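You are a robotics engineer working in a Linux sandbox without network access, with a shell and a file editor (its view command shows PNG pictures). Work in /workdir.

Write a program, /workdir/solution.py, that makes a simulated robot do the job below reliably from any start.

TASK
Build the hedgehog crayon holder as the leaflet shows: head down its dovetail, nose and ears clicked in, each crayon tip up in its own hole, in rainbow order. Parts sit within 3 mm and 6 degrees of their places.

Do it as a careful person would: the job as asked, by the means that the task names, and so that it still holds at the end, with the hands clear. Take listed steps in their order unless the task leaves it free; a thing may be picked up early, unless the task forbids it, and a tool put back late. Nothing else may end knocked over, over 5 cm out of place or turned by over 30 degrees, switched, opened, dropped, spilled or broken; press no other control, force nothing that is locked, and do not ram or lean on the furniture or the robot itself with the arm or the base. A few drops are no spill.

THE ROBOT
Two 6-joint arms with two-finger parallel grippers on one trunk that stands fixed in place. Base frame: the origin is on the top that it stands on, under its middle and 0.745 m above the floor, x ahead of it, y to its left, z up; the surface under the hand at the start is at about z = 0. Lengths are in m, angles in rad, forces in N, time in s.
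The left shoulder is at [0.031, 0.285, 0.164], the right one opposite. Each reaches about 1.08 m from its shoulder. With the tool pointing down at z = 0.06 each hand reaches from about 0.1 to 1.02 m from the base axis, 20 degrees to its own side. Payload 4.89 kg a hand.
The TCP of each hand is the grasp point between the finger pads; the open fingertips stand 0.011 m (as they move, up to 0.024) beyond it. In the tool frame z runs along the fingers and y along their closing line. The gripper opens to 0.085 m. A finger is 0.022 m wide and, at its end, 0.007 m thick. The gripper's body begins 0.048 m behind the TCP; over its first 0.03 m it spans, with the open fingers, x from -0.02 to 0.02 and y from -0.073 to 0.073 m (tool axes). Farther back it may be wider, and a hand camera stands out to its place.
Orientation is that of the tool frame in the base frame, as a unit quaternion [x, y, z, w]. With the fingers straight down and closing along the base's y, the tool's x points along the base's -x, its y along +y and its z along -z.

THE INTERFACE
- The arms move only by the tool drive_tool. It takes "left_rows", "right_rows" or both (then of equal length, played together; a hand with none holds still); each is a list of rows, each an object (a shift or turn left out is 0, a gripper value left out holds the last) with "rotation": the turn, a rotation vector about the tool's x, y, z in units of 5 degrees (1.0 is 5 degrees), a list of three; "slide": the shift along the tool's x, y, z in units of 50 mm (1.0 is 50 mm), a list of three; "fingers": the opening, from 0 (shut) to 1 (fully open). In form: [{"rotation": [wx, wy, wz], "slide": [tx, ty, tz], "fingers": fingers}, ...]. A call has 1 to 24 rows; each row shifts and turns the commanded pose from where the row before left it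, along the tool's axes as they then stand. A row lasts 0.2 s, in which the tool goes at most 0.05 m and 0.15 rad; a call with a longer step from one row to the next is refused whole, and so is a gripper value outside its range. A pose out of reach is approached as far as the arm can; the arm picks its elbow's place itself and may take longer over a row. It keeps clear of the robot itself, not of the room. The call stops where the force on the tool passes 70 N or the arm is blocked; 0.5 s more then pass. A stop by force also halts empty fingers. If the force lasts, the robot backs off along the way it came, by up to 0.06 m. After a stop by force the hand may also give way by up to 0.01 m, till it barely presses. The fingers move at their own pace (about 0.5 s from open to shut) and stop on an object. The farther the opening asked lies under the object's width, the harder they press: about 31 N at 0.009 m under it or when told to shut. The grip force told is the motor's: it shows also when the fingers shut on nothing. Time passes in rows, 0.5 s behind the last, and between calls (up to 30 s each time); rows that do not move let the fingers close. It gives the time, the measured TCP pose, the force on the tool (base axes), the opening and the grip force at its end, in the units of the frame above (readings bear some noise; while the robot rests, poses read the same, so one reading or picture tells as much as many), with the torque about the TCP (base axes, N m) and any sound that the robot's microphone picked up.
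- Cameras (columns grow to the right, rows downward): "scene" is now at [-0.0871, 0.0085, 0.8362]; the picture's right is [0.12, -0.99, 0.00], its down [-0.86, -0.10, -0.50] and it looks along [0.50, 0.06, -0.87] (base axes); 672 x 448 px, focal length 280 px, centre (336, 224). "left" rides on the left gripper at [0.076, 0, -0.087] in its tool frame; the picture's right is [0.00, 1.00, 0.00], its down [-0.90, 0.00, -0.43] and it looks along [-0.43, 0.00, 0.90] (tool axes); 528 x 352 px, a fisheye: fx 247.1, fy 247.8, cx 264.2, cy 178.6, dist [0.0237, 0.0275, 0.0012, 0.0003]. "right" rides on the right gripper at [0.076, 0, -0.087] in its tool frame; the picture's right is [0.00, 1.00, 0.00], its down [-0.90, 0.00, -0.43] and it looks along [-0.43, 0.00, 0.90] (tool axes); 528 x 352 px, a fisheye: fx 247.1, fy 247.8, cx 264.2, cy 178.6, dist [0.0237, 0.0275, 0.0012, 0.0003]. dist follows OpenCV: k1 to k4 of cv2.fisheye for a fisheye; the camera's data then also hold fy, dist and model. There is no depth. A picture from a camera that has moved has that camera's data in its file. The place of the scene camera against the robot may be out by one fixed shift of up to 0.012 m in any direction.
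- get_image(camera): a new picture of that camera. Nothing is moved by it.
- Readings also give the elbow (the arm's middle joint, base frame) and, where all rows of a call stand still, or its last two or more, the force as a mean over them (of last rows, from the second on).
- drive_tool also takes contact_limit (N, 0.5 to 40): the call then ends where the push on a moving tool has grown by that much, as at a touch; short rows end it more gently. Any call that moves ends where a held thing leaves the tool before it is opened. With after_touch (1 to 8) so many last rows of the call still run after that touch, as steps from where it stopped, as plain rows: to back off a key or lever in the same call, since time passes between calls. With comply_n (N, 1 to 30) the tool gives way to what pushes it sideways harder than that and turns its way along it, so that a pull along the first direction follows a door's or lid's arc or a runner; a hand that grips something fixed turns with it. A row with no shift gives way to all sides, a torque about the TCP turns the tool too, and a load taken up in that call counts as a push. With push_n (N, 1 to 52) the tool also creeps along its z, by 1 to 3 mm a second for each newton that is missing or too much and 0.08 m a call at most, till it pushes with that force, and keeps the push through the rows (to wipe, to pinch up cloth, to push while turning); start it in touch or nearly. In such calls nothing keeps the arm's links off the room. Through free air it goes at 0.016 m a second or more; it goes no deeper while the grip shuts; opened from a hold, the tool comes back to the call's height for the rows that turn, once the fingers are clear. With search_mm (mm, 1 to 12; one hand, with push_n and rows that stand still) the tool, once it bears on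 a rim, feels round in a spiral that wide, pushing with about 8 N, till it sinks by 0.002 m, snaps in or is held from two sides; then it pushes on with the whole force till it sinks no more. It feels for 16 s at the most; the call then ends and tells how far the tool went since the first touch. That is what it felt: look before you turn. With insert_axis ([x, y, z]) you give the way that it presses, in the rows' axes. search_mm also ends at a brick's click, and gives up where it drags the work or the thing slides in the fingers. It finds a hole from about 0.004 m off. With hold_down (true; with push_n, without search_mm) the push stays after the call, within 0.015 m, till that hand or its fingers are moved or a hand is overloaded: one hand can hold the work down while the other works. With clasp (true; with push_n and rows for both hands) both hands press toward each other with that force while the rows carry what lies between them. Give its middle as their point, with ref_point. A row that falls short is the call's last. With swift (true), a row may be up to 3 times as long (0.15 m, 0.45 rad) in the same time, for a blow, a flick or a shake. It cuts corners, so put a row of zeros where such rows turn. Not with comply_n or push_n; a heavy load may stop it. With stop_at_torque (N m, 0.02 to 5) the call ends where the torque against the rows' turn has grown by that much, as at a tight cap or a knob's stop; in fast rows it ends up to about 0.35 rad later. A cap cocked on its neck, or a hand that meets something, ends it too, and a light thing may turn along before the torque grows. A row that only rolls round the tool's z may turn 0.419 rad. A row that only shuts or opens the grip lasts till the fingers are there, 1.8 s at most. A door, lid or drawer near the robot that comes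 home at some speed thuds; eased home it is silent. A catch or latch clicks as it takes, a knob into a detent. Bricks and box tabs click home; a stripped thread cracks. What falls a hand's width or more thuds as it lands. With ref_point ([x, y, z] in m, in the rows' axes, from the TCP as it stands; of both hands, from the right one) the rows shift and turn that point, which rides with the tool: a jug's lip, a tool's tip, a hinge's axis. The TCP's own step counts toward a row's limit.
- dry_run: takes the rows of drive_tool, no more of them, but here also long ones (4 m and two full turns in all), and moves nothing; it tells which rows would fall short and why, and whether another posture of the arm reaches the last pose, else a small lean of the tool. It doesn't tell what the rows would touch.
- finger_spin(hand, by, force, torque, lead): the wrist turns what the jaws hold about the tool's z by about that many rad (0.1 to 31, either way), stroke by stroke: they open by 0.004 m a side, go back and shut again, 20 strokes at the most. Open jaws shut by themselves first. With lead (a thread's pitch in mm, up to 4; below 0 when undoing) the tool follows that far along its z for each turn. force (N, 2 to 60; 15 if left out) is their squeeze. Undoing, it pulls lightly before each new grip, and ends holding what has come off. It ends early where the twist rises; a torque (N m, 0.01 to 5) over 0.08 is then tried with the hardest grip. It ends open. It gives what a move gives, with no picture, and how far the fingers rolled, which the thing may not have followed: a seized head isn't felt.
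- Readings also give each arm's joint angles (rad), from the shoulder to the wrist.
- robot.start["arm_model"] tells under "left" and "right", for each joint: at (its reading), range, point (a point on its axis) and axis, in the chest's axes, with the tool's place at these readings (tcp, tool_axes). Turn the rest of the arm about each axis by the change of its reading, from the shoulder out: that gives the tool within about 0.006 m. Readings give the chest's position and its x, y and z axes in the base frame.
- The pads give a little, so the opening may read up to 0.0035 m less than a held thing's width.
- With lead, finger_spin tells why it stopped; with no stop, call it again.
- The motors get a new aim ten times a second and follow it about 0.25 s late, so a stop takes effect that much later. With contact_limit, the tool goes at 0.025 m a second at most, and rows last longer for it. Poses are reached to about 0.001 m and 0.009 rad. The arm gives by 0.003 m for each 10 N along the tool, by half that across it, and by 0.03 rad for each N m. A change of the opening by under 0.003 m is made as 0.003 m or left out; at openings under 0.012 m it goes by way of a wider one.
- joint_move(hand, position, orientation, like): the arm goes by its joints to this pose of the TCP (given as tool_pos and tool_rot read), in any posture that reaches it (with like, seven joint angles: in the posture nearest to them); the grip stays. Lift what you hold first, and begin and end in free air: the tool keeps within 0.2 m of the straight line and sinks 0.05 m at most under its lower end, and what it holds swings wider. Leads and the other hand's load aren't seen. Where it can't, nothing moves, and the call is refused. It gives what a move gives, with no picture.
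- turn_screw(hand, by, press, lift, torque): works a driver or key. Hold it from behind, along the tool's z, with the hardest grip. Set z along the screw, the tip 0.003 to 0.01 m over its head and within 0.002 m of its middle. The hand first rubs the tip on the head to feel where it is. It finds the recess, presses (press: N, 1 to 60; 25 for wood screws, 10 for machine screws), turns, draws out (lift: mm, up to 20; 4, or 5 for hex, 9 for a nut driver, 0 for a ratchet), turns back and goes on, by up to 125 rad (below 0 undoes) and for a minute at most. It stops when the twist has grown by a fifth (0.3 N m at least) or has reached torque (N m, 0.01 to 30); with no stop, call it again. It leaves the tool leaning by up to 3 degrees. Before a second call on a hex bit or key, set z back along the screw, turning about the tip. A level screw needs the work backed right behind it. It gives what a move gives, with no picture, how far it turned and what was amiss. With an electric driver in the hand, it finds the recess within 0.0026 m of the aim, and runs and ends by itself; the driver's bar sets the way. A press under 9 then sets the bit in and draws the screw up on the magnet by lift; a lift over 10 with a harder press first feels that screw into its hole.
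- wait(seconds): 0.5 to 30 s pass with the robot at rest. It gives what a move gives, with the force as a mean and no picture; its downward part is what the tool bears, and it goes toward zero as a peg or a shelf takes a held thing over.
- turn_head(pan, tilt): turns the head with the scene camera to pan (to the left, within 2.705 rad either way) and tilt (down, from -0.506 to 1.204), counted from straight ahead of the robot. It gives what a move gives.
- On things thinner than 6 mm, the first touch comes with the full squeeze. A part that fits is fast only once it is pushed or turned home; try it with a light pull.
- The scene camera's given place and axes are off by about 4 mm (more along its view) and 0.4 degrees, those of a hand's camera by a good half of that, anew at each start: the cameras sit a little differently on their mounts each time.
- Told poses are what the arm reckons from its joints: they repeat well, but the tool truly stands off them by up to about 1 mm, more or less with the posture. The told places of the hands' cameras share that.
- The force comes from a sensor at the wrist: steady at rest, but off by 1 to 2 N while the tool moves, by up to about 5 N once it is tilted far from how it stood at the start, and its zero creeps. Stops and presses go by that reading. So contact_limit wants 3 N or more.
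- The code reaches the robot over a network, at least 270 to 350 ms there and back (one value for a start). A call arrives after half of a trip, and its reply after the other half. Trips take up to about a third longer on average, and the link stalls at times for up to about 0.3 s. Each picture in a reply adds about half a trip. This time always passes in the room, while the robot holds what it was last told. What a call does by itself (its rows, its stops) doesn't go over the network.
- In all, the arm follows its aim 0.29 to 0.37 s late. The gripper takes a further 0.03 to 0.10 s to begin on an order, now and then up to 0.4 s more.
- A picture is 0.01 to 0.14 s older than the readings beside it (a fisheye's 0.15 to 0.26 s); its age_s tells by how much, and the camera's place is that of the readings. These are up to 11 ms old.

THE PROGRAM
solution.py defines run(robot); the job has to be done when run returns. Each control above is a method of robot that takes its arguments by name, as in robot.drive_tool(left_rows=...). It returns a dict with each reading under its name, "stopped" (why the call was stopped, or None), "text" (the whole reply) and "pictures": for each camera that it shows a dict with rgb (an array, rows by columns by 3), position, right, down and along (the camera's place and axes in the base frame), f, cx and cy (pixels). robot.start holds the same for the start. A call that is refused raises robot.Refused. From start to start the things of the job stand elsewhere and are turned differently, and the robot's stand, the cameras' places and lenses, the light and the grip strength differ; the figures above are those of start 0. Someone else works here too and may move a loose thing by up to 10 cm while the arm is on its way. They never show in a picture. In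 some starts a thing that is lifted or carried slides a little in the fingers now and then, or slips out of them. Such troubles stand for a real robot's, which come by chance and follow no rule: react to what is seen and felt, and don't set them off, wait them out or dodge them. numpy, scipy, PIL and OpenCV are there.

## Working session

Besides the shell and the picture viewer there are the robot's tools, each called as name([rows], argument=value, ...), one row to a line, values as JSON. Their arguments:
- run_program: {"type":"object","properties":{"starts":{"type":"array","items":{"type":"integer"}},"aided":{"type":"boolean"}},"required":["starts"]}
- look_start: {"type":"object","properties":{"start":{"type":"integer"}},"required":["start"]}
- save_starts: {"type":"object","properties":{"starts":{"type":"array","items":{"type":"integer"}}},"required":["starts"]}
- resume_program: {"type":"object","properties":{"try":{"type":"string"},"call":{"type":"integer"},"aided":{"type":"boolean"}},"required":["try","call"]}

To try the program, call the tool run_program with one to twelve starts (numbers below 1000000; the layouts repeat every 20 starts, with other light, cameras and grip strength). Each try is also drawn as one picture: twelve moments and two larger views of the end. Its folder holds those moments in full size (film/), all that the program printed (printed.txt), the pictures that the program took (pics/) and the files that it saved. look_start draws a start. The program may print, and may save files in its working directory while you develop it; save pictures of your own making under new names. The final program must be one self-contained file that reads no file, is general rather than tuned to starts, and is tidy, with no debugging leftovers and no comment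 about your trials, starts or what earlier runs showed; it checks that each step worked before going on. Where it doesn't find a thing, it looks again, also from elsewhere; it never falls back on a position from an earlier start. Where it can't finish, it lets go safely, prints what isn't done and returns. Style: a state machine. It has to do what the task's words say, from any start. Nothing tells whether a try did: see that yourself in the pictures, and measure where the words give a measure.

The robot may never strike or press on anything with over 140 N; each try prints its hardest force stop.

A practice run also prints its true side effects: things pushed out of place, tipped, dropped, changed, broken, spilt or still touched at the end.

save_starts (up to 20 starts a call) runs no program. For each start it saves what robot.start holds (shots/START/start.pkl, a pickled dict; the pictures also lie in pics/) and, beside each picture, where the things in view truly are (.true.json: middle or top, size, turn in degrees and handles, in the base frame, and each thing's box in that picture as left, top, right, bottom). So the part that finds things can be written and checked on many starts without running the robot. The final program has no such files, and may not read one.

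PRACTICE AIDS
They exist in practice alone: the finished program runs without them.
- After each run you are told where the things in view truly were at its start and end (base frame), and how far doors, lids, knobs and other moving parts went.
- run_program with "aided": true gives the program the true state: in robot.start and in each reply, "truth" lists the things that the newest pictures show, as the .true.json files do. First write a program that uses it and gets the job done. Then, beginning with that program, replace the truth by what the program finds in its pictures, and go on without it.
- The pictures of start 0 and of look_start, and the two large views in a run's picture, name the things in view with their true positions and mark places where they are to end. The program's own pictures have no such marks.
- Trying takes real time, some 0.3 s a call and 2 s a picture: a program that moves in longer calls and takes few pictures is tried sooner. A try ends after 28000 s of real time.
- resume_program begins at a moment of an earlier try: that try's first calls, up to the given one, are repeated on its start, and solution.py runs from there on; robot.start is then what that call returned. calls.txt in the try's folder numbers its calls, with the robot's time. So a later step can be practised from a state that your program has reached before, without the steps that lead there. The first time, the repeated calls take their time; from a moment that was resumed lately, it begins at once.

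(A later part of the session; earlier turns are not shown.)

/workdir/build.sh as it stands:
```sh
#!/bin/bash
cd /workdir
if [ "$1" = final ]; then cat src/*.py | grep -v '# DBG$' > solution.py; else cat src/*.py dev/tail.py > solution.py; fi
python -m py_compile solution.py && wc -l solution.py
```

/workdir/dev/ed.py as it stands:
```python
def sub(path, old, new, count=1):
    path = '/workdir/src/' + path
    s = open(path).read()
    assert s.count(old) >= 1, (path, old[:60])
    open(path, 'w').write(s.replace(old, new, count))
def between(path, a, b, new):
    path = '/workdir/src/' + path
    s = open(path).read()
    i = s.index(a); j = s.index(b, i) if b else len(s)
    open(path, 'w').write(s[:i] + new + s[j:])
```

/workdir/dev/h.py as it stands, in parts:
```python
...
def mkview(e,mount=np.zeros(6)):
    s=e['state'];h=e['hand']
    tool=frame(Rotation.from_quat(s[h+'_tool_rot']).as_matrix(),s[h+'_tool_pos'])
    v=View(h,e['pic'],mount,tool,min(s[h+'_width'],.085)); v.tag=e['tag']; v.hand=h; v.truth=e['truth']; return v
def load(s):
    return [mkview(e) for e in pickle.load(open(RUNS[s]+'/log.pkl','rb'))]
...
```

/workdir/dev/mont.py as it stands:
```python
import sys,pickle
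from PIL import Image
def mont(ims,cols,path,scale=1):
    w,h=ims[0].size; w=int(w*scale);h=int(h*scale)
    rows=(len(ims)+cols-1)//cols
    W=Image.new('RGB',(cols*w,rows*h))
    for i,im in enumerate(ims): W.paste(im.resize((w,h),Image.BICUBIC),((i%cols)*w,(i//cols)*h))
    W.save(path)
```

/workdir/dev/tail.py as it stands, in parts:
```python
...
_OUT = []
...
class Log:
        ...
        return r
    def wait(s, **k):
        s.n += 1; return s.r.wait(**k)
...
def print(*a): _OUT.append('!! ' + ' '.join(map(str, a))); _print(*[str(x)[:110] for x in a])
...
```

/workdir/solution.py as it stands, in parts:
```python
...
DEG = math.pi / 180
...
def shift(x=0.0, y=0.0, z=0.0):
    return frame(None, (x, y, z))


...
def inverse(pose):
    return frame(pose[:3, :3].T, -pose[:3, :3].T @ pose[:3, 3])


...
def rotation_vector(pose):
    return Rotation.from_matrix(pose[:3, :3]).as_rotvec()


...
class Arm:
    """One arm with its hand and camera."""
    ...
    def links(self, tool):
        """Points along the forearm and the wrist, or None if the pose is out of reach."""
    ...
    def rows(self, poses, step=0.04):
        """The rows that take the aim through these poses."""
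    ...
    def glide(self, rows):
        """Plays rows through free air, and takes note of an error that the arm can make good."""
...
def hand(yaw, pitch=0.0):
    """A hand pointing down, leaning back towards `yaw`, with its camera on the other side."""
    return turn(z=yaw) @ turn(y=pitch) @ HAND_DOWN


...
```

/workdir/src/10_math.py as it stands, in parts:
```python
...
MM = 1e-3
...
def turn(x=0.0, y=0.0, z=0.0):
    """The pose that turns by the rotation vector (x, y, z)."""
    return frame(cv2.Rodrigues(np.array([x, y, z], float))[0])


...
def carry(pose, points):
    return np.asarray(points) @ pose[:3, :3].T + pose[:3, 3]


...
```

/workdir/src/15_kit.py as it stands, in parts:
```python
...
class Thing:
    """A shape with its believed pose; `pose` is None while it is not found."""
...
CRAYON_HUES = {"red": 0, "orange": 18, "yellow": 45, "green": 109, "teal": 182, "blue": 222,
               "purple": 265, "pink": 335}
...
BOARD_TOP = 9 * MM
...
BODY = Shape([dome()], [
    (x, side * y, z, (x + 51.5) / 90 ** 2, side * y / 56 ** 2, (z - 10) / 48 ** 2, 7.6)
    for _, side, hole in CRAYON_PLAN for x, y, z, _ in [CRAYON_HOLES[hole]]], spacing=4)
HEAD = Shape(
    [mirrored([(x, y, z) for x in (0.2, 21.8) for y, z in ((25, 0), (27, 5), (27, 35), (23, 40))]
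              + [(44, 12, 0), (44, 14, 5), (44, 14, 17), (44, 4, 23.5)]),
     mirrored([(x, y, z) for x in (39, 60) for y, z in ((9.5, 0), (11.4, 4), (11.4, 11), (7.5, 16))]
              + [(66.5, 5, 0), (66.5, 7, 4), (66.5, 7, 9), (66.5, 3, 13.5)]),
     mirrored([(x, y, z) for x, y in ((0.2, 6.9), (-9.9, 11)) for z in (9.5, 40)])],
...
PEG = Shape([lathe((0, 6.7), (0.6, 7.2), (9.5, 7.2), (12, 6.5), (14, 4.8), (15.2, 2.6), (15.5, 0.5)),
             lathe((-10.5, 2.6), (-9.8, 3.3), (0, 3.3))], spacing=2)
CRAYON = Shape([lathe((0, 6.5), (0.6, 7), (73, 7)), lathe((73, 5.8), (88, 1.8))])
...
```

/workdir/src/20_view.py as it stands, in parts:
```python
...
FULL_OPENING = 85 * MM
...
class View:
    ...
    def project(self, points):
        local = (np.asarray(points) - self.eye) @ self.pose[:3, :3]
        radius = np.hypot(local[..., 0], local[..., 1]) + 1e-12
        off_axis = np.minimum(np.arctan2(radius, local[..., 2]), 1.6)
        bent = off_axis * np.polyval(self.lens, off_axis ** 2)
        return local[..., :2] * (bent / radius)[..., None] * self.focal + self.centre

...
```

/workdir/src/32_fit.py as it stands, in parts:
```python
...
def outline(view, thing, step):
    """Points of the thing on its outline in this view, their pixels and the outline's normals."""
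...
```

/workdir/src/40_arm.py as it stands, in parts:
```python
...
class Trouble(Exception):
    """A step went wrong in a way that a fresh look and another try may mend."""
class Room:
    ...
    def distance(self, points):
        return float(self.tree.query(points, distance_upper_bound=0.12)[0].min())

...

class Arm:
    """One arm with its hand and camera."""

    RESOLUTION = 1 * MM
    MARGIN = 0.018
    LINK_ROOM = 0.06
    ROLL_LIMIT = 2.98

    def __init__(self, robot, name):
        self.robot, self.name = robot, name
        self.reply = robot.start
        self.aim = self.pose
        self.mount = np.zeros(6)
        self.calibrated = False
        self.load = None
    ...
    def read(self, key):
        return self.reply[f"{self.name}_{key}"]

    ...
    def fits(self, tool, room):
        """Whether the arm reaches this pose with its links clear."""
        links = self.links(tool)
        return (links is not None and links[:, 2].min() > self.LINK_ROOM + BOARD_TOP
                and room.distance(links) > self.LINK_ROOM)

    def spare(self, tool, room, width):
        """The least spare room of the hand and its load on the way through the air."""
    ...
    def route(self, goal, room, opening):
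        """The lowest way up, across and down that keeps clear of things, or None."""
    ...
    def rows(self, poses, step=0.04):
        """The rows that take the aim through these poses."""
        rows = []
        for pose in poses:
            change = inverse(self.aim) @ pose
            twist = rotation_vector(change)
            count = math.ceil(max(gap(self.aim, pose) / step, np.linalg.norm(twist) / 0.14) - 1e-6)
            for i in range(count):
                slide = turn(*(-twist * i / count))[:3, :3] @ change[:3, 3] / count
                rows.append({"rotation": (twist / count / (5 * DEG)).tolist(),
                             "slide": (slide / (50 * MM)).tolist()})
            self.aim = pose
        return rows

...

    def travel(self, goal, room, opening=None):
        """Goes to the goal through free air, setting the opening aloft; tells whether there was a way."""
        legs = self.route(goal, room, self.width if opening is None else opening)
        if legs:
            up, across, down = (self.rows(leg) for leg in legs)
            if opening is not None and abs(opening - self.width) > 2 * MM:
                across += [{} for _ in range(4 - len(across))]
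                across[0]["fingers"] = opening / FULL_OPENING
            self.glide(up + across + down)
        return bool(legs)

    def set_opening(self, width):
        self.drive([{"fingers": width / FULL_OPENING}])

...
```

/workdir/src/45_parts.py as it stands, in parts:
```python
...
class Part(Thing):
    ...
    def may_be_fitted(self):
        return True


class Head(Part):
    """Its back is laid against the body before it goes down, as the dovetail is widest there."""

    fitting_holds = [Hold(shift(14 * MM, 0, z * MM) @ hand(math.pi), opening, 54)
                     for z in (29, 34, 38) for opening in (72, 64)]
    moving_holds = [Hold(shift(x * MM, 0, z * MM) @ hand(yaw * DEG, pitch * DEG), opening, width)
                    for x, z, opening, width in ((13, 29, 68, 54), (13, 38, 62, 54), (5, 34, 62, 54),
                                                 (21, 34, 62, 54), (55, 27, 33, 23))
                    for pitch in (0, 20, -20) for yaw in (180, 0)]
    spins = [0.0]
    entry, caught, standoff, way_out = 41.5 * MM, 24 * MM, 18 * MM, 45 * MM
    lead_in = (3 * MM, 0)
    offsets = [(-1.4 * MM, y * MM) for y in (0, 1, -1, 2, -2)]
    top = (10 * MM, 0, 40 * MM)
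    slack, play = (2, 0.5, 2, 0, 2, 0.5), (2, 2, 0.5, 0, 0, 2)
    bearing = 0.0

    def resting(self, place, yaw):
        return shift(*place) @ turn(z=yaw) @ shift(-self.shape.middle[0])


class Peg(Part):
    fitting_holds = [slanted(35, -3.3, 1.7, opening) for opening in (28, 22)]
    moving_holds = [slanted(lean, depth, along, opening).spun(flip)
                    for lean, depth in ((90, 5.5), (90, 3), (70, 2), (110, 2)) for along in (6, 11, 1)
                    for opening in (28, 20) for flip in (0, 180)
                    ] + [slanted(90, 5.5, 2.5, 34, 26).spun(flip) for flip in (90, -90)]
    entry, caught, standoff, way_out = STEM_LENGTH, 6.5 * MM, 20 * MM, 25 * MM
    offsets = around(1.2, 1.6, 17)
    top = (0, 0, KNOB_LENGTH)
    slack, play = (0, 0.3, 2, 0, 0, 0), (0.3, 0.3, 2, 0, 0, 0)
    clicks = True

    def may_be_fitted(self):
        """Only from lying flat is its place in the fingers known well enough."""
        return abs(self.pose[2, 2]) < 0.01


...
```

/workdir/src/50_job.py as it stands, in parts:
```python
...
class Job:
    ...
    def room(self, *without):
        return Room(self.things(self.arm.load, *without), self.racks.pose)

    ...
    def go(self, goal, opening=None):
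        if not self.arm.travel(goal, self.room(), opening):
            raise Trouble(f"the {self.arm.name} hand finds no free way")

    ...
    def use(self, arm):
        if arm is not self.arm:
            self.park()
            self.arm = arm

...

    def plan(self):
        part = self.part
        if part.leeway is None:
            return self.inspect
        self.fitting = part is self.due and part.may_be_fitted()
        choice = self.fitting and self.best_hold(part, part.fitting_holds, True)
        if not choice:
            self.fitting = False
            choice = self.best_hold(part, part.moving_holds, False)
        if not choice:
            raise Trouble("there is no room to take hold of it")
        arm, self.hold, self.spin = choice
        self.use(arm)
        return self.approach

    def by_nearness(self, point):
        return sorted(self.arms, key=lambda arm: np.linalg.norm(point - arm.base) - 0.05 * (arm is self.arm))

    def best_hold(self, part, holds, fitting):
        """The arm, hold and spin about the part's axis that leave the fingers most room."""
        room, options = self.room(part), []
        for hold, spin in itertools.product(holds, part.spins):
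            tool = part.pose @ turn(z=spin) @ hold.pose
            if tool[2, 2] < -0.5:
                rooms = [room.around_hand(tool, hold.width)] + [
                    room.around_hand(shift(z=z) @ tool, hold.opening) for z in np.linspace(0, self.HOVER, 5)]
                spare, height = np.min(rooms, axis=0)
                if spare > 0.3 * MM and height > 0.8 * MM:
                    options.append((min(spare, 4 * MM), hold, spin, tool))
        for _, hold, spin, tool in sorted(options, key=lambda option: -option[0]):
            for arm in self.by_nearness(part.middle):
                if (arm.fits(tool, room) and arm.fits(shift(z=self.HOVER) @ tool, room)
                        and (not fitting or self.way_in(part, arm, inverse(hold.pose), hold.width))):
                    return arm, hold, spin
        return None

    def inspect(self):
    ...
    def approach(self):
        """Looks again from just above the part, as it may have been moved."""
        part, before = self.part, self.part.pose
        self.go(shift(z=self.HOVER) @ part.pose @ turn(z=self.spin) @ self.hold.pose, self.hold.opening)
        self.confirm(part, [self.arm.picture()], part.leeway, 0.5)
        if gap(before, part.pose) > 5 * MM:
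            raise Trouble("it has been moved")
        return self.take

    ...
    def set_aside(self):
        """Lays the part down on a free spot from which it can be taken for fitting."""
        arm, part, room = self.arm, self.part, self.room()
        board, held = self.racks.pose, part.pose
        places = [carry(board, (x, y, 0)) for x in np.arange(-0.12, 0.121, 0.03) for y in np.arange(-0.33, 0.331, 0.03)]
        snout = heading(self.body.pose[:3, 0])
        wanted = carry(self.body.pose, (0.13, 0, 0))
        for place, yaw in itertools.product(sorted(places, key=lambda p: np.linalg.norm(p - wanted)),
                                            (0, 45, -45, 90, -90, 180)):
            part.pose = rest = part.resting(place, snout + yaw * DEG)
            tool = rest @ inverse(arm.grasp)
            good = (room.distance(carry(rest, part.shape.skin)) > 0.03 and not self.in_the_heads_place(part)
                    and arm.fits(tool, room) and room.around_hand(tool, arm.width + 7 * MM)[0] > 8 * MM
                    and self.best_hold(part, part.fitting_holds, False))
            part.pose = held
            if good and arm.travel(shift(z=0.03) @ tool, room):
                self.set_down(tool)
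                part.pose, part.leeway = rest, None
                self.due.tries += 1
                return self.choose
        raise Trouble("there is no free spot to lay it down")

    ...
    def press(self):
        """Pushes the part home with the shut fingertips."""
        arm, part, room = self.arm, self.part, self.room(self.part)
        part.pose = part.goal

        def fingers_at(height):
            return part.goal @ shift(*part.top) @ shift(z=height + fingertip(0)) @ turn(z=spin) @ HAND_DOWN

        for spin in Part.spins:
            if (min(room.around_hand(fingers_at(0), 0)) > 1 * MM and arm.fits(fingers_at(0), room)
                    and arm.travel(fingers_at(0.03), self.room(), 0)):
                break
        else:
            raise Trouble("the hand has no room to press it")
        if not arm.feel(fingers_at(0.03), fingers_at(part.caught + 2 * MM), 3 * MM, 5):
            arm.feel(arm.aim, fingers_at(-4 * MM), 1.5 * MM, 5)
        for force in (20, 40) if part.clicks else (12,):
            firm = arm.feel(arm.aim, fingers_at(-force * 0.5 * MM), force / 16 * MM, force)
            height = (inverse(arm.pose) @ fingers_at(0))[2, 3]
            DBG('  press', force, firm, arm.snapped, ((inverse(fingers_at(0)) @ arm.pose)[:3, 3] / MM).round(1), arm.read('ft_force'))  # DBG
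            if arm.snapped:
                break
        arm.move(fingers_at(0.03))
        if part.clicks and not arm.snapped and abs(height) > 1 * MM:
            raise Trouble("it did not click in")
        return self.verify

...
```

```bash
cd /workdir; cat > dev/d.sh <<'EOF'
#!/bin/bash
grep -v -E "^   pic|knob|as was asked|^-- (choose|plan)" /workdir/runs/$1*/dbg.txt | cut -c1-${2:-120}
EOF
chmod +x dev/d.sh; dev/d.sh 019 | sed -n '12,150p'
```

```text
  match head 0.82 [389.4 122.3  29. ] yaw -122.4 err [0.4 0.3 0. ] T 57.0 0
  match board 0.62 [358.7 -26.   17.5] yaw 0.0 err [ 13.7 -26.    4.5] T -90.0 0
-- inspect head left 123
  match head 0.03 [389.5 122.1  29. ] yaw -122.2 err [-64.5  31.1   0. ] T 56.0 0
!! head: the head is not seen where it was expected
-- recover head left 138
-- survey head left 138
  match body 0.80 [364.2 -28.7  38. ] yaw 89.3 err [-0.8  0.3 -0. ] T -90.0 0
  match head 0.88 [454.3  90.9  29. ] yaw -123.4 err [ 0.3 -0.1  0. ] T 56.0 0
  match board 0.62 [358.8 -26.   17.5] yaw 0.0 err [ 13.8 -26.    4.5] T -90.0 0
-- inspect head right 180
  match head 0.79 [454.8  90.9  29. ] yaw -123.6 err [ 0.8 -0.1  0. ] T 56.0 0
-- approach head left 204
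  match head 0.77 [454.6  90.8  29. ] yaw -123.2 err [ 0.6 -0.2  0. ] T 56.0 0
-- take head left 208
  width 53.6 err [ 0.77  0.05 -0.9 ]
-- line_up head left 218
  match body 0.91 [365.2 -28.2  38. ] yaw 90.1 err [ 0.2  0.8 -0. ] T -90.0 0
  match head 0.74 [365.7  72.9  88.7] yaw 89.9 err [ 0.7 -1.1 -0.3] T -90.0 0
  in hand [-0.72 -0.51 -0.54] [-0.  -0.5 -0.3]
-- insert head left 229
  probe [-1.4  0. ] True [-1.56 -0.19 -0.52] [-1.3  1.1  0.5] stop 0.0
-- verify head left 248
  match head 0.84 [365.2  68.5  28.4] yaw 90.1 err [ 0.2 -0.5 -0.6] T -90.0 0
  seat [-1.7 -0.2 -0.6] [ 0.  0. -0.]
-- accept head left 251
-- inspect nose left 251
  match nose 0.89 [305.3 340.3  16.9] yaw -87.3 err [ 0.3 -0.7  0.9] T 93.0 90
  match nose 0.84 [305.  340.3  16.2] yaw -84.9 err [ 0.  -0.7  0.2] T 93.0 90
-- approach nose left 261
  match nose 0.89 [305.3 340.7  16.2] yaw -82.9 err [ 0.3 -0.3  0.2] T 93.0 90
-- take nose left 270
  width 14.4 err [-0.72  0.13  0.61]
-- line_up nose left 279
  match head 0.86 [365.   68.7  28.4] yaw 90.0 err [ 0.  -0.3 -0.6] T -90.0 0
  match nose 0.62 [365.6  96.9  57.2] yaw 1.5 err [ 0.6 -0.1  0.2] T 90.0 2
  in hand [0.   0.88 0.33] [-0.  0.  0.]
-- insert nose left 288
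  probe [0. 0.] False [-0.28  0.42  2.81] [-0.9 -0.9  4.9] stop 0.001
-- press nose left 301
   >> 112 heard: snap
  press 20 True True [ 0.1  0.5 -0.6] [-1.9, -0.2, 3.2]
-- verify nose left 314
  match nose 0.86 [365.2  96.8  30.1] yaw 0.0 err [ 0.2 -0.2  2.1] T 90.0 0
  seat [0.1 0.2 3.1] [0. 0. 0.]
  match nose 0.90 [365.2  96.4  29. ] yaw 0.0 err [ 0.2 -0.6  1. ] T 90.0 0
  seat [0.4 0.1 2. ] [0. 0. 0.]
-- press nose left 320
  press 20 True True [-0.4  0.4 -0.6] [-1.0, 0.2, 2.5]
-- verify nose left 334
  match nose 0.97 [365.3  96.6  29.2] yaw 0.0 err [ 0.3 -0.4  1.2] T 90.0 0
  seat [0.3 0.3 2.2] [0. 0. 0.]
  match nose 0.98 [365.2  96.4  28.7] yaw 0.0 err [ 0.2 -0.6  0.7] T 90.0 0
  seat [0.4 0.2 1.7] [0. 0. 0.]
-- accept nose left 340
-- inspect right ear left 340
  match right ear 0.92 [313.5 113.9  16.8] yaw 139.0 err [ 0.5 -0.1  0.8] T 139.0 90
  match right ear 0.90 [313.6 113.8  16.2] yaw 139.1 err [ 0.6 -0.2  0.2] T 139.0 90
-- approach right ear right 195
   >> 134 right hand out of reach, approached as far as the arm can: row 5 (row 5: the arm would meet the other arm; sho
!! right ear: the right hand fell short of its aim
-- recover right ear right 367
   >> 136 right hand out of reach, approached as far as the arm can: row 1 (row 1: the arm would meet the other arm; sho
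!! right ear: the right hand fell short of its aim
-- recover right ear right 369
   >> 138 right hand out of reach, approached as far as the arm can: row 1 (row 1: the arm would meet the other arm; sho
!! right ear: the right hand fell short of its aim
-- recover right ear right 372
   >> 140 right hand out of reach, approached as far as the arm can: row 1 (row 1: the arm would meet the other arm; sho
!! right ear: the right hand fell short of its aim
-- recover right ear right 374
   >> 142 right hand out of reach, approached as far as the arm can: row 1 (row 1: the arm would meet the other arm; sho
!! right ear: the right hand fell short of its aim
-- recover right ear right 377
   >> 144 right hand out of reach, approached as far as the arm can: row 1 (row 1: the arm would meet the other arm; sho
!! right ear: the right hand fell short of its aim
-- recover right ear right 379
   >> 146 right hand out of reach, approached as far as the arm can: row 1 (row 1: the arm would meet the other arm; sho
!! right ear: the right hand fell short of its aim
-- recover right ear right 382
-- survey right ear right 382
  match body 0.81 [364.2 -29.2  38. ] yaw 89.4 err [-0.8 -0.2 -0. ] T -90.0 0
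  match board 0.64 [358.8 -26.1  17.5] yaw 0.0 err [ 13.8 -26.1   4.5] T -90.0 0
-- inspect right ear left 423
  match right ear 0.81 [313.4 113.7  16.3] yaw 134.9 err [ 0.4 -0.3  0.3] T 139.0 90
  match right ear 0.84 [313.6 113.8  16.2] yaw 139.4 err [ 0.6 -0.2  0.2] T 139.0 90
-- approach right ear right 406
   >> 172 right hand out of reach, approached as far as the arm can: row 5 (row 5: the arm would meet the other arm; sho
!! right ear: the right hand fell short of its aim
!! Not done: right ear, left ear, pink, purple, blue, teal, green, yellow, orange, red
cpu 52 calls 174
```

```bash
cd /workdir; grep ">> 134" runs/019*/dbg.txt; sed -n '130,137p' runs/019*/calls.txt | cut -c1-420; python - <<'EOF'
import pickle,numpy as np
S=pickle.load(open('/workdir/shots/0/start.pkl','rb')); m=S['arm_model']
for k in m: print(k, np.round(m[k]['point'],3).tolist(), np.round(m[k]['axis'],2).tolist())
EOF
```

```text
   >> 134 right hand out of reach, approached as far as the arm can: row 5 (row 5: the arm would meet the other arm; short by 0.019 m and 0.052 rad)
130 348.2 s get_image
131 355.1 s drive_tool
132 358.8 s drive_tool
133 364.6 s drive_tool
134 366.6 s drive_tool
135 368.0 s drive_tool
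136 369.1 s drive_tool
137 370.5 s drive_tool
left [[0.06, 0.42, 0.0], [0.031, 0.285, 0.0], [0.031, 0.285, 0.0], [0.076, 0.409, 0.425], [0.459, 0.328, 0.449], [0.432, 0.204, 0.449], [0.53, 0.183, 0.349]] [[0.0, 0.0, -1.0], [0.21, 0.98, 0.0], [0.0, 0.0, 0.0], [0.21, 0.98, 0.0], [-0.21, -0.98, 0.0], [0.98, -0.21, 0.0], [0.0, 0.0, 1.0]]
right [[0.06, -0.42, 0.0], [0.05, -0.282, 0.0], [0.05, -0.282, 0.0], [0.02, -0.416, 0.423], [0.41, -0.387, 0.438], [0.401, -0.26, 0.438], [0.501, -0.253, 0.338]] [[0.0, 0.0, 1.0], [-0.07, 1.0, 0.0], [0.0, 0.0, 0.0], [-0.07, 1.0, 0.0], [0.07, -1.0, 0.0], [-1.0, -0.07, 0.0], [-0.0, 0.0, -1.0]]
```

View /workdir/runs/019_start0/film.png

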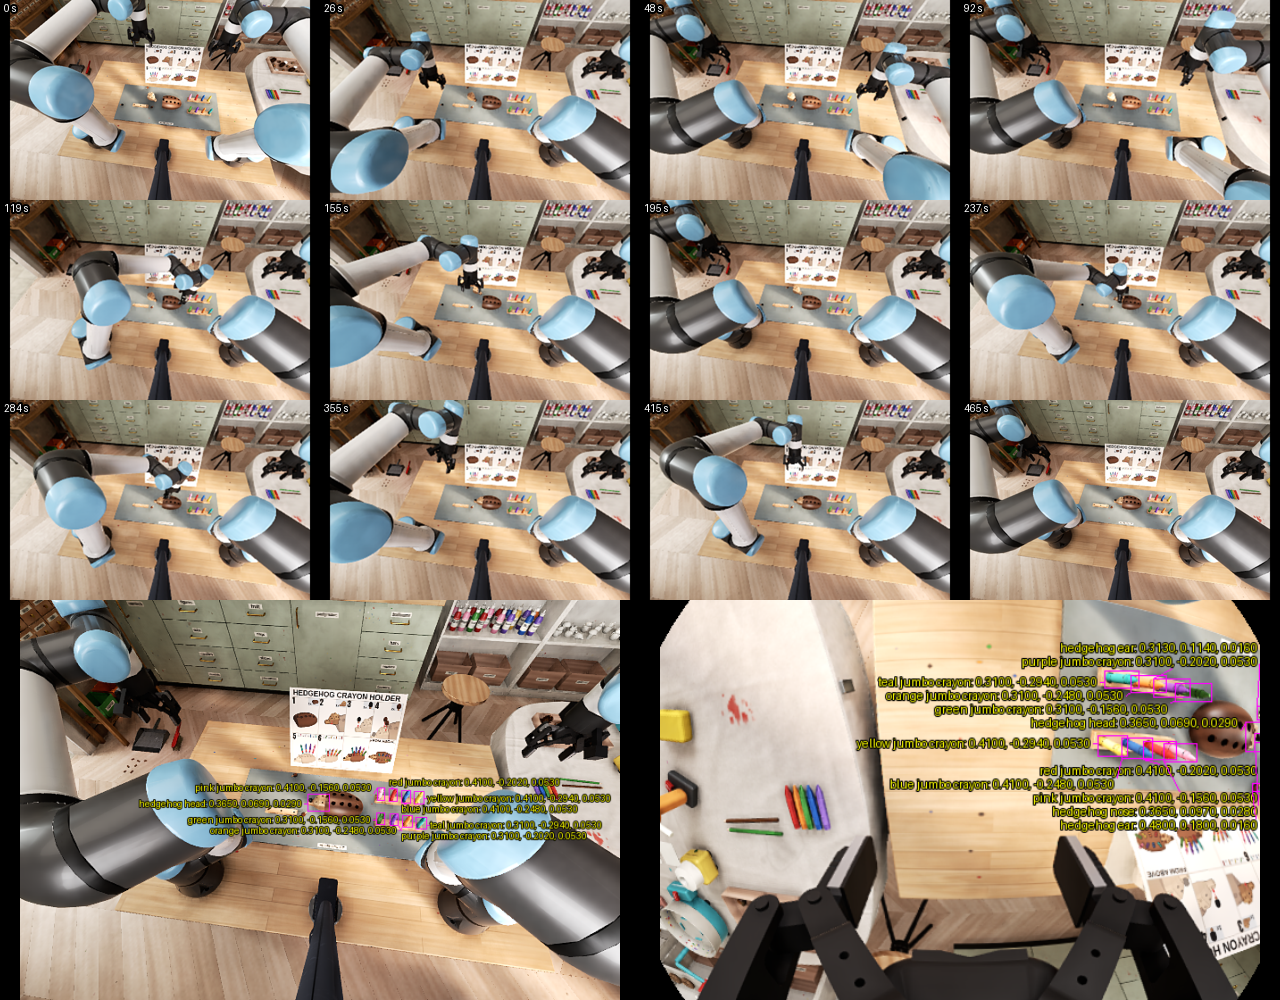

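```bash
cd /workdir; cat > dev/x5.py <<'EOF'
def run(robot):
    L, R = Arm(robot, "left"), Arm(robot, "right")
    L.glide(L.rows(L.line(L.aim, shift(0.40, 0.52, 0.34) @ hand(0))))
    out = []
    def dry(arm, goal):
        keep = arm.aim; poses = arm.line(arm.aim, goal); poses = poses[::-1][::math.ceil(len(poses) / 20)][::-1]; rows = []
        for p in poses:
            c = inverse(keep) @ p; rows.append({"rotation": (rotation_vector(c) / (5 * DEG)).tolist(), "slide": (c[:3, 3] / 0.05).tolist()}); keep = p
        t = time.time(); r = robot.dry_run(**{arm.name + "_rows": rows})
        return r, time.time() - t
    r, t = dry(R, shift(0.4, 0, 0.1) @ hand(0)); out.append(str({k: v for k, v in r.items() if k != "truth"})[:700])
    r, t = dry(R, shift(0.31, 0.114, 0.03) @ hand(139 * DEG, 55 * DEG)); out.append(r["text"][:600])
    for x, y in [(0.255, y) for y in (-0.1, 0, 0.1, 0.2)] + [(0.33, 0.0), (0.33, 0.2), (0.45, 0.3)]:
        line = []
        for yaw in (90, 120, 150, 180, 210, 240):
            goal = shift(x, y, 0.03) @ hand(yaw * DEG, 55 * DEG); links = R.links(goal)
            if links is None: continue
            r, t = dry(R, goal)
            line.append("%d: base %.2f mast %.2f y %.2f %s" % (yaw, np.linalg.norm(links[:, :2] - (0.06, 0.42), axis=1).min(), np.linalg.norm(links[:, :2], axis=1).min(), links[:, 1].max(), r["text"][:150].replace("\n", " ")))
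        out.append("%.2f %.2f\n  " % (x, y) + "\n  ".join(line))
    open("out.txt", "w").write("\n".join(out) + "\n%.2f\n" % t)
import time
EOF
cat src/10* src/15* src/20* src/40* dev/x5.py > solution.py
```

```text
(no output)
```

run_program(starts=[0], aided=true)

```text
start 0: the program ran to its end; ended at 17 s after 33 calls; force stops 0; side effects: none; picture: runs/020_start0/film.png
truly, at the start (base frame, m): hedgehog head middle [0.389, 0.122, 0.029], turned 57.0 degrees; red jumbo crayon middle [0.41, -0.202, 0.053], turned -90.0 degrees; orange jumbo crayon middle [0.31, -0.248, 0.053], turned -90.0 degrees; yellow jumbo crayon middle [0.41, -0.294, 0.053], turned -90.0 degrees; green jumbo crayon middle [0.31, -0.156, 0.053], turned -90.0 degrees; teal jumbo crayon middle [0.31, -0.294, 0.053], turned -90.0 degrees; blue jumbo crayon middle [0.41, -0.248, 0.053], turned -90.0 degrees; purple jumbo crayon middle [0.31, -0.202, 0.053], turned -90.0 degrees; pink jumbo crayon middle [0.41, -0.156, 0.053], turned -90.0 degrees; hedgehog nose middle [0.305, 0.341, 0.016], turned 93.0 degrees; hedgehog ear middle [0.313, 0.114, 0.016], turned 139.0 degrees; hedgehog ear middle [0.48, 0.18, 0.016], turned -58.0 degrees; hedgehog leaflet middle [0.638, 0.0, 0.133], turned -89.0 degrees; hedgehog body middle [0.365, -0.029, 0.038], turned -90.0 degrees
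truly, at the end (base frame, m): hedgehog head middle [0.389, 0.122, 0.029], turned 57.0 degrees; red jumbo crayon middle [0.41, -0.202, 0.053], turned -90.0 degrees; orange jumbo crayon middle [0.31, -0.248, 0.053], turned -90.0 degrees; yellow jumbo crayon middle [0.41, -0.294, 0.053], turned -90.0 degrees; green jumbo crayon middle [0.31, -0.156, 0.053], turned -90.0 degrees; teal jumbo crayon middle [0.31, -0.294, 0.053], turned -90.0 degrees; blue jumbo crayon middle [0.41, -0.248, 0.053], turned -90.0 degrees; purple jumbo crayon middle [0.31, -0.202, 0.053], turned -90.0 degrees; pink jumbo crayon middle [0.41, -0.156, 0.053], turned -90.0 degrees; hedgehog nose middle [0.305, 0.341, 0.016], turned 93.0 degrees; hedgehog ear middle [0.313, 0.114, 0.016], turned 139.0 degrees; hedgehog ear middle [0.48, 0.18, 0.016], turned -58.0 degrees; hedgehog leaflet middle [0.638, 0.0, 0.133], turned -89.0 degrees; hedgehog body middle [0.365, -0.029, 0.038], turned -90.0 degrees
```

```bash
cd /workdir; head -3 runs/020*/out.txt; tail -n +4 runs/020*/out.txt | cut -c1-150
```

```text
{'stopped': None, 'text': 'every row is in reach', 'every row is in reach': '', 'pictures': {}}
right hand would fall short: row 13, 14 (row 13: the arm would meet the other arm; short by 0.033 m and 0.175 rad; no clear posture reaches the last pose from here; it does with the tool turned by [0.087, 0.419, -0.297] rad about the base axes)
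0.26 -0.10
  90: base 0.36 mast 0.22 y 0.12 every row is in reach
  120: base 0.34 mast 0.12 y 0.09 every row is in reach
  150: base 0.41 mast 0.07 y 0.01 every row is in reach
0.26 0.00
  90: base 0.28 mast 0.25 y 0.22 every row is in reach
  120: base 0.25 mast 0.15 y 0.19 right hand would fall short: row 13 (row 13: the arm would meet the other arm; short by 0.019 m and 0.087 rad; no cl
  150: base 0.31 mast 0.05 y 0.11 every row is in reach
  180: base 0.41 mast 0.04 y 0.01 right hand would fall short: row 13 (row 13: the arm would meet the robot's body; short by 0.008 m and 0.052 rad; no
  210: base 0.49 mast 0.13 y -0.07 every row is in reach
0.26 0.10
  90: base 0.22 mast 0.23 y 0.32 right hand would fall short: row 14 (row 14: the arm would meet the other arm; short by 0.019 m and 0.052 rad; no cle
  120: base 0.16 mast 0.19 y 0.29 right hand would fall short: row 12, 13, 14 (row 12: the arm would meet the other arm; short by 0.011 m and 0.052 ra
  150: base 0.21 mast 0.11 y 0.21 right hand would fall short: row 14 (row 14: the arm would meet the other arm; short by 0.035 m and 0.192 rad; no cl
  180: base 0.31 mast 0.03 y 0.11 right hand would fall short: row 14 (row 14: the arm would meet the robot's body; short by 0.025 m and 0.14 rad; no 
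  210: base 0.39 mast 0.07 y 0.03 every row is in reach
0.26 0.20
  90: base 0.19 mast 0.21 y 0.42 right hand would fall short: row 16 (row 16: the arm would meet the other arm; short by 0.038 m and 0.087 rad; no cle
  120: base 0.09 mast 0.17 y 0.39 right hand would fall short: row 13, 14, 15, 16 (row 13: the arm would meet the other arm; short by 0.01 m and 0.035
  150: base 0.11 mast 0.14 y 0.31 right hand would fall short: row 13, 14, 15, 16 (row 13: the arm would meet the other arm; short by 0.011 m and 0.05
  180: base 0.21 mast 0.10 y 0.21 every row is in reach
  210: base 0.30 mast 0.06 y 0.13 right hand would fall short: row 16 (row 16: the arm would meet the robot's body; short by 0.032 m and 0.175 rad; an
0.33 0.00
  90: base 0.34 mast 0.28 y 0.22 every row is in reach
  120: base 0.28 mast 0.21 y 0.19 every row is in reach
  150: base 0.32 mast 0.11 y 0.11 every row is in reach
  180: base 0.42 mast 0.11 y 0.01 every row is in reach
  210: base 0.51 mast 0.18 y -0.07 every row is in reach
0.33 0.20
  120: base 0.16 mast 0.20 y 0.39 right hand would fall short: row 14, 15 (row 14: the arm would meet the other arm; short by 0.027 m and 0.105 rad; n
  150: base 0.14 mast 0.18 y 0.31 right hand would fall short: row 13, 14, 15 (row 13: the arm would meet the other arm; short by 0.026 m and 0.122 ra
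  180: base 0.22 mast 0.14 y 0.21 right hand would fall short: row 15 (row 15: the arm would meet the other arm; short by 0.035 m and 0.157 rad; no cl
  210: base 0.33 mast 0.13 y 0.13 every row is in reach
0.45 0.30
  150: base 0.20 mast 0.22 y 0.41 right hand would fall short: row 16, 17 (row 16: the arm would meet the other arm; short by 0.015 m and 0.052 rad; n
  180: base 0.21 mast 0.23 y 0.31 right hand would fall short: row 16, 17 (row 16: the arm would meet the other arm; short by 0.018 m and 0.07 rad; no
  210: base 0.30 mast 0.26 y 0.23 every row is in reach
0.27
```

```bash
cd /workdir; python - <<'EOF'
exec(open('dev/ed.py').read())
A='40_arm.py'; J='50_job.py'
sub(A, '''        return (links is not None and links[:, 2].min() > self.LINK_ROOM + BOARD_TOP
                and room.distance(links) > self.LINK_ROOM)''', '''        return (links is not None and links[:, 2].min() > self.LINK_ROOM + BOARD_TOP
                and np.linalg.norm(links[:, :2], axis=1).min() > self.MAST_ROOM
                and np.linalg.norm(links[:, :2] - self.base[:2] * (1, -1), axis=1).min() > self.OTHER_ARM_ROOM
                and room.distance(links) > self.LINK_ROOM)''')
sub(A, "    LINK_ROOM = 0.06\n", "    LINK_ROOM, MAST_ROOM, OTHER_ARM_ROOM = 0.06, 0.10, 0.30\n")
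between(A, '    def travel(self', '    def set_opening', '''    def reaches(self, poses):
        """Asks the robot whether the arm would get through these poses."""
        poses = [self.aim] + poses[::-math.ceil(len(poses) / 24)][::-1]
        steps = [inverse(a) @ b for a, b in zip(poses, poses[1:])]
        rows = [row(rotation_vector(step), step[:3, 3]) for step in steps]
        return "fall short" not in self.robot.dry_run(**{f"{self.name}_rows": rows})["text"]

    def travel(self, goal, room, opening=None):
        """Goes to the goal through free air, setting the opening aloft; tells whether there was a way."""
        legs = self.route(goal, room, self.width if opening is None else opening)
        if not legs or not self.reaches(sum(legs, [])):
            return False
        up, across, down = (self.rows(leg) for leg in legs)
        if opening is not None and abs(opening - self.width) > 2 * MM:
            across += [{} for _ in range(4 - len(across))]
            across[0]["fingers"] = opening / FULL_OPENING
        self.glide(up + across + down)
        return True

''')
sub(A, '''            for i in range(count):
                slide = turn(*(-twist * i / count))[:3, :3] @ change[:3, 3] / count
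                rows.append({"rotation": (twist / count / (5 * DEG)).tolist(),
                             "slide": (slide / (50 * MM)).tolist()})
''', '''            rows += [row(twist / count, carry(turn(*(-twist * i / count)), change[:3, 3] / count))
                     for i in range(count)]
''')
sub(A, 'class Arm:\n', '''def row(twist, slide):
    return {"rotation": (twist / (5 * DEG)).tolist(), "slide": (slide / (50 * MM)).tolist()}


class Arm:
''')
between(J, '    def plan(self):', '    def by_nearness', '''    def plan(self):
        """Brings a hand over the part, to fit it or else to lay it down where it can be taken better."""
        part = self.part
        if part.leeway is None:
            return self.inspect
        may_fit = part is self.due and part.may_be_fitted() and part.tries % 4 != 3
        for self.fitting in (True, False) if may_fit else (False, True)[:1 + (part is self.due)]:
            holds = part.fitting_holds if self.fitting else part.moving_holds
            for arm, self.hold, self.spin in itertools.islice(self.choices(part, holds, self.fitting), 6):
                self.use(arm)
                tool = part.pose @ turn(z=self.spin) @ self.hold.pose
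                if arm.travel(shift(z=self.HOVER) @ tool, self.room(), self.hold.opening):
                    return self.approach
        raise Trouble("there is no room to take hold of it")

''')
sub(J, '''    def best_hold(self, part, holds, fitting):
        """The arm, hold and spin about the part's axis that leave the fingers most room."""''', '''    def choices(self, part, holds, fitting):
        """Each arm, hold and spin about the part's axis that will do, those with most room first."""''')
sub(J, '''                    return arm, hold, spin
        return None
''', '''                    yield arm, hold, spin
''')
sub(J, "and self.best_hold(part, part.fitting_holds, False))", "and any(self.choices(part, part.fitting_holds, False)))")
sub(J, "        self.go(shift(z=self.HOVER) @ part.pose @ turn(z=self.spin) @ self.hold.pose, self.hold.opening)\n", "")
sub(J, "abs(height) > 1 * MM", "abs(height) > 1.8 * MM")
sub('45_parts.py', "(2, 2, 0.5, 0, 0, 2)", "(2, 2, 0, 0, 0, 2)")
sub('45_parts.py', "(0.3, 0.3, 2, 0, 0, 0)\n    clicks", "(0.3, 0.3, 0.1, 0, 0, 0)\n    clicks")
s=open('dev/tail.py').read()
s=s.replace("    def wait(s, **k):", """    def dry_run(s, **k):
        s.n += 1; r = s.r.dry_run(**k)
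        if 'every row' not in r['text']: _OUT.append('   >> dry ' + r['text'][:120])
        return r
    def wait(s, **k):""")
open('dev/tail.py','w').write(s)
EOF
./build.sh
```

```text
1553 solution.py
```

run_program(starts=[0], aided=true)

```text
start 0: the program ran to its end; ended at 746 s after 370 calls; force stops 0; side effects: none; picture: runs/021_start0/film.png
truly, at the start (base frame, m): hedgehog head middle [0.389, 0.122, 0.029], turned 57.0 degrees; red jumbo crayon middle [0.41, -0.202, 0.053], turned -90.0 degrees; orange jumbo crayon middle [0.31, -0.248, 0.053], turned -90.0 degrees; yellow jumbo crayon middle [0.41, -0.294, 0.053], turned -90.0 degrees; green jumbo crayon middle [0.31, -0.156, 0.053], turned -90.0 degrees; teal jumbo crayon middle [0.31, -0.294, 0.053], turned -90.0 degrees; blue jumbo crayon middle [0.41, -0.248, 0.053], turned -90.0 degrees; purple jumbo crayon middle [0.31, -0.202, 0.053], turned -90.0 degrees; pink jumbo crayon middle [0.41, -0.156, 0.053], turned -90.0 degrees; hedgehog nose middle [0.305, 0.341, 0.016], turned 93.0 degrees; hedgehog ear middle [0.313, 0.114, 0.016], turned 139.0 degrees; hedgehog ear middle [0.48, 0.18, 0.016], turned -58.0 degrees; hedgehog leaflet middle [0.638, 0.0, 0.133], turned -89.0 degrees; hedgehog body middle [0.365, -0.029, 0.038], turned -90.0 degrees
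truly, at the end (base frame, m): hedgehog head middle [0.366, 0.07, 0.029], turned -91.0 degrees; red jumbo crayon middle [0.41, -0.202, 0.053], turned -90.0 degrees; orange jumbo crayon middle [0.31, -0.248, 0.053], turned -90.0 degrees; yellow jumbo crayon middle [0.41, -0.294, 0.053], turned -90.0 degrees; green jumbo crayon middle [0.31, -0.156, 0.053], turned -90.0 degrees; teal jumbo crayon middle [0.31, -0.294, 0.053], turned -90.0 degrees; blue jumbo crayon middle [0.41, -0.248, 0.053], turned -90.0 degrees; purple jumbo crayon middle [0.31, -0.202, 0.053], turned -90.0 degrees; pink jumbo crayon middle [0.385, -0.083, 0.068], turned -95.0 degrees; hedgehog nose middle [0.367, 0.098, 0.028], turned 89.0 degrees; hedgehog ear middle [0.353, 0.053, 0.052], turned 88.0 degrees; hedgehog ear middle [0.38, 0.053, 0.052], turned 59.0 degrees
pink: the pink is not seen where it was expected
Not done: pink, purple, blue, teal, green, yellow, orange, red
```

```bash
cd /workdir; dev/d.sh 021 | awk '/accept nose/{p=1} p' | head -150
```

```text
-- accept nose left 277
-- inspect right ear left 277
  match right ear 0.88 [480.4 179.5  16.7] yaw -60.5 err [ 0.4 -0.5  0.7] T -59.0 90
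  match right ear 0.86 [480.4 179.4  16.2] yaw -60.6 err [ 0.4 -0.6  0.2] T -59.0 90
-- approach right ear left 291
  match right ear 0.79 [480.5 179.2  16.2] yaw -59.1 err [ 0.5 -0.8  0.2] T -59.0 90
-- take right ear left 291
  width 14.4 err [ 0.07  0.11 -0.02]
-- set_aside right ear left 300
-- inspect right ear left 314
  match right ear 0.84 [375.  178.4  16. ] yaw 46.2 err [-0.  -0.6 -0. ] T -22.0 90
  match right ear 0.82 [375.  178.4  16.2] yaw 46.4 err [-0.  -0.6  0.2] T -22.0 90
-- approach right ear left 325
  match right ear 0.83 [374.8 177.9  16.2] yaw 46.2 err [-0.2 -1.1  0.2] T -22.0 90
-- take right ear left 325
  width 14.4 err [-0.12  0.33 -0.62]
-- line_up right ear left 334
  match head 0.78 [365.7  68.6  29. ] yaw 89.4 err [ 0.7 -0.4  0. ] T -90.0 0
  match right ear 0.87 [380.1  51.9  83.8] yaw 61.8 err [ 1.1 -0.1  0.8] T 90.0 2
  in hand [0.   0.87 0.9 ] [-0. -0. -0.]
-- insert right ear left 348
  probe [0. 0.] False [-0.05  0.39  2.4 ] [ 0.9 -0.   1.8] stop 0.003
-- press right ear left 360
   >> 178 heard: snap
  press 20 True True [-0.1  0.7 -0.2] [-1.6, 0.2, 2.6]
-- verify right ear left 375
  match right ear 0.91 [379.4  50.9  51.5] yaw 0.0 err [ 0.4 -0.1 -0.5] T 60.0 0
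  seat [0.4 0.2 0. ] [0. 0. 0.]
-- accept right ear left 378
-- inspect left ear left 378
  match left ear 0.88 [313.7 113.9  17. ] yaw 138.7 err [ 0.7 -0.1  1. ] T 139.0 90
  match left ear 0.84 [313.7 113.8  16.2] yaw 138.6 err [ 0.7 -0.2  0.2] T 139.0 90
-- approach left ear left 400
  match left ear 0.73 [313.1 114.1  16.2] yaw 137.8 err [0.1 0.1 0.2] T 139.0 90
-- take left ear left 400
  width 14.4 err [ 0.59 -0.21  0.18]
-- set_aside left ear left 409
-- inspect left ear left 423
  match left ear 0.87 [375.2 178.1  16.5] yaw 46.3 err [0.2 0.1 0.5] T -21.0 90
  match left ear 0.86 [375.2 178.2  16.2] yaw 46.3 err [0.2 0.2 0.2] T -21.0 90
-- approach left ear left 434
  match left ear 0.84 [375.3 177.7  16.2] yaw 46.1 err [ 0.3 -0.3  0.2] T -21.0 90
-- take left ear left 434
  width 14.4 err [ 0.26  0.25 -0.6 ]
-- line_up left ear left 443
  match head 0.80 [366.1  68.1  29. ] yaw 89.1 err [ 0.1 -0.9  0. ] T -90.0 0
  match left ear 0.86 [352.8  51.4  82.4] yaw -111.6 err [-0.2 -0.6  0.4] T 90.0 1
  in hand [-0.    0.27  0.45] [-0. -0. -0.]
-- insert left ear left 457
  probe [0. 0.] False [-0.28 -0.17  3.18] [-0.3 -0.2 -0.4] stop 0.004
-- press left ear left 468
   >> 233 heard: snap
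  press 20 True True [-0.3 -0.   0. ] [-2.7, -0.2, 3.5]
-- verify left ear left 481
  match left ear 0.90 [352.9  51.2  51.5] yaw 0.0 err [-0.1  0.2 -0.5] T 89.0 0
  seat [-0.1  0.7  0. ] [0. 0. 0.]
-- accept left ear left 484
-- approach pink right 506
  match pink 0.48 [ 410.3 -158.1   53. ] yaw 60.3 err [ 0.3 -2.1  0. ] T -90.0 0
!! pink: the pink is not seen where it was expected
-- recover pink right 506
-- survey pink right 510
  match body 0.82 [364.3 -29.6  38. ] yaw 89.0 err [-0.7  0.4 -0. ] T -91.0 0
  match board 0.64 [358.7 -26.1  17.5] yaw 0.0 err [ 13.7 -26.1   4.5] T -90.0 0
-- approach pink right 572
  match pink 0.50 [ 410.1 -158.    53. ] yaw 72.8 err [ 0.1 -2.   0. ] T -90.0 0
-- take pink right 572
  width 13.6 err [-0.07  0.34  0.28]
-- line_up pink right 581
  match pink 0.91 [ 399.6 -111.5  131.2] yaw -62.4 err [-0.4 -0.5 -1.8] T -94.0 27
  in hand [-0.92 -0.33 -1.97] [-0.2  1.   0. ]
  match body 0.84 [364.2 -29.4  38. ] yaw 89.5 err [-0.8  0.6 -0. ] T -91.0 0
-- insert pink right 585
  probe [0. 0.] False [ 0.08 -0.51 -1.65] [ 0.8 -0.4  6. ] stop 0.0
-- line_up pink right 603
  match pink 0.90 [ 400.1 -112.2  132. ] yaw -60.8 err [-0.9 -1.2 -2. ] T -93.0 26
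  in hand [-0.3  -0.31  0.24] [-0.1  0.2 -0. ]
  match body 0.83 [363.3 -28.2  38. ] yaw 89.0 err [-0.7  0.8 -0. ] T -91.0 0
-- insert pink right 605
  probe [0. 0.] True [ 0.64  0.62 -0.8 ] [0.3 0.2 0.5] stop 0.0
-- verify pink right 622
  match pink 0.80 [385.3 -85.6  73.9] yaw -61.5 err [ 0.3 -1.6  5.9] T -94.0 29
  seat [2.1 1.9 7. ] [ 1.3 -2.3  0. ]
  match pink 0.66 [384.9 -84.8  69.6] yaw -59.4 err [-0.1 -0.8  1.6] T -94.0 29
  seat [1.7 0.9 2.7] [-0.8 -0.5  0. ]
-- press pink right 629
  press 12 True False [ 1.   0.5 -0.7] [-1.2, 0.9, 0.9]
-- verify pink right 643
  match pink 0.80 [385.6 -85.   73.4] yaw -60.2 err [ 0.6 -2.   4.4] T -94.0 28
  seat [2.1 2.1 6.3] [ 1.  -2.8  0. ]
  match pink 0.67 [385.3 -84.5  70. ] yaw -58.1 err [ 0.3 -1.5  1. ] T -94.0 28
  seat [2.  1.3 3. ] [-0.9 -1.5  0. ]
-- press pink right 650
  press 12 True False [ 0.1 -0.1 -0.8] [-1.4, 1.4, 0.0]
-- verify pink right 664
  match pink 0.77 [385.5 -84.7  73.5] yaw -59.6 err [ 0.5 -1.7  4.5] T -94.0 28
  seat [2.2 2.1 6.3] [ 1.  -3.3 -0. ]
  match pink 0.66 [385.5 -84.3  69.7] yaw -57.3 err [ 0.5 -1.3  0.7] T -94.0 28
  seat [2.1 1.2 2.7] [-1.2 -1.6  0. ]
-- press pink right 671
  press 12 True False [ 0.9  1.  -0.8] [-1.9, 0.9, 2.1]
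-- verify pink right 685
  match pink 0.77 [385.5 -84.8  73.5] yaw -59.5 err [ 0.5 -1.8  4.5] T -95.0 28
  seat [2.2 1.9 6.3] [ 0.8 -3.2  0. ]
  match pink 0.66 [385.4 -84.3  69.1] yaw -56.9 err [ 0.4 -1.3  0.1] T -95.0 28
  seat [2.  0.9 2.1] [-1.6 -1.3 -0. ]
-- press pink right 692
  press 12 True False [ 0.6  0.6 -0.9] [-1.2, 0.6, 1.6]
-- verify pink right 706
  match pink 0.75 [385.4 -85.1  73.6] yaw -59.8 err [ 0.4 -2.1  4.6] T -95.0 28
  seat [2.5 2.  6.6] [ 1.  -3.3 -0. ]
  match pink 0.66 [385.4 -84.7  70.2] yaw -57.5 err [ 0.4 -1.7  1.2] T -95.0 28
  seat [2.4 1.2 3.3] [-0.9 -1.9 -0. ]
-- press pink right 714
  press 12 True False [ 1.  -0.2 -0.8] [-1.0, 0.6, 1.3]
-- verify pink right 728
  match pink 0.76 [385.8 -85.2  74.2] yaw -59.8 err [ 0.8 -2.2  6.2] T -95.0 28
  seat [2.2 2.1 7.2] [ 0.9 -3.   0. ]
  match pink 0.64 [385.4 -84.4  70.2] yaw -57.5 err [ 0.4 -1.4  2.2] T -95.0 28
  seat [1.5 0.8 3.2] [-1.5 -1.  -0. ]
!! Not done: pink, purple, blue, teal, green, yellow, orange, red
cpu 56 calls 370
```

```bash
cd /workdir; grep -E "pic|^-- |match pink" runs/021*/dbg.txt | awk '/approach pink/{p=1} p' | grep -B1 "match pink" | grep pic | head -8; cat > dev/ov.py <<'EOF'
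# overlay: ov.py RUN name size scale idx...   (green: last fit on that picture; red: belief at the time)
exec(open('/workdir/dev/h.py').read())
d = glob.glob('/workdir/runs/%s*' % sys.argv[1])[0]; name = sys.argv[2]; N = int(sys.argv[3]); S = int(sys.argv[4])
L = pickle.load(open(d + '/log.pkl', 'rb')); F = pickle.load(open(d + '/fits.pkl', 'rb'))
shape = HEAD if name == 'head' else BODY if name == 'body' else CRAYON if name in CRAYON_HUES else PEG
ims = []
for i in map(int, sys.argv[5:]):
    e = L[i]; v = mkview(e, e['mount']); P = [(p, (255, 0, 0)) for n, p in e['things'] if n == name] + [(f[2], (0, 255, 0)) for f in F if f[1] == name and i in f[3]][:1]
    c = np.clip(v.project(Thing('', shape, P[-1][0]).middle).round().astype(int) - N // 2, 0, (528 - N, 352 - N))
    im = e['pic']['rgb'].copy(); im[v.free == 0] = im[v.free == 0] * 0.7 + (0, 0, 50)
    im = cv2.resize(im[c[1]:c[1] + N, c[0]:c[0] + N], None, fx=S, fy=S, interpolation=cv2.INTER_CUBIC)
    for pose, col in P:
        for p in outline(v, Thing('', shape, pose), 3)[1]: cv2.circle(im, tuple(((p - c + .5) * S - .5).round().astype(int).tolist()), 1, col, -1)
    ims.append(im)
k = max(1, 1300 // (N * S))
while len(ims) > k and len(ims) % k: ims.append(ims[0] * 0)
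cv2.imwrite('/workdir/v/a.png', np.vstack([np.hstack(ims[i:i + k]) for i in range(0, len(ims), k)])[..., ::-1])
EOF
```

```text
   pic 47 (call 244)
   pic 56 (call 279)
   pic 57 (call 286)
   pic 58 (call 295)
   pic 59 (call 304)
   pic 60 (call 307)
   pic 61 (call 316)
   pic 62 (call 319)
```

```bash
cd /workdir; python dev/ov.py 021 pink 140 3 47 57 59 60
```

```text
(no output)
```

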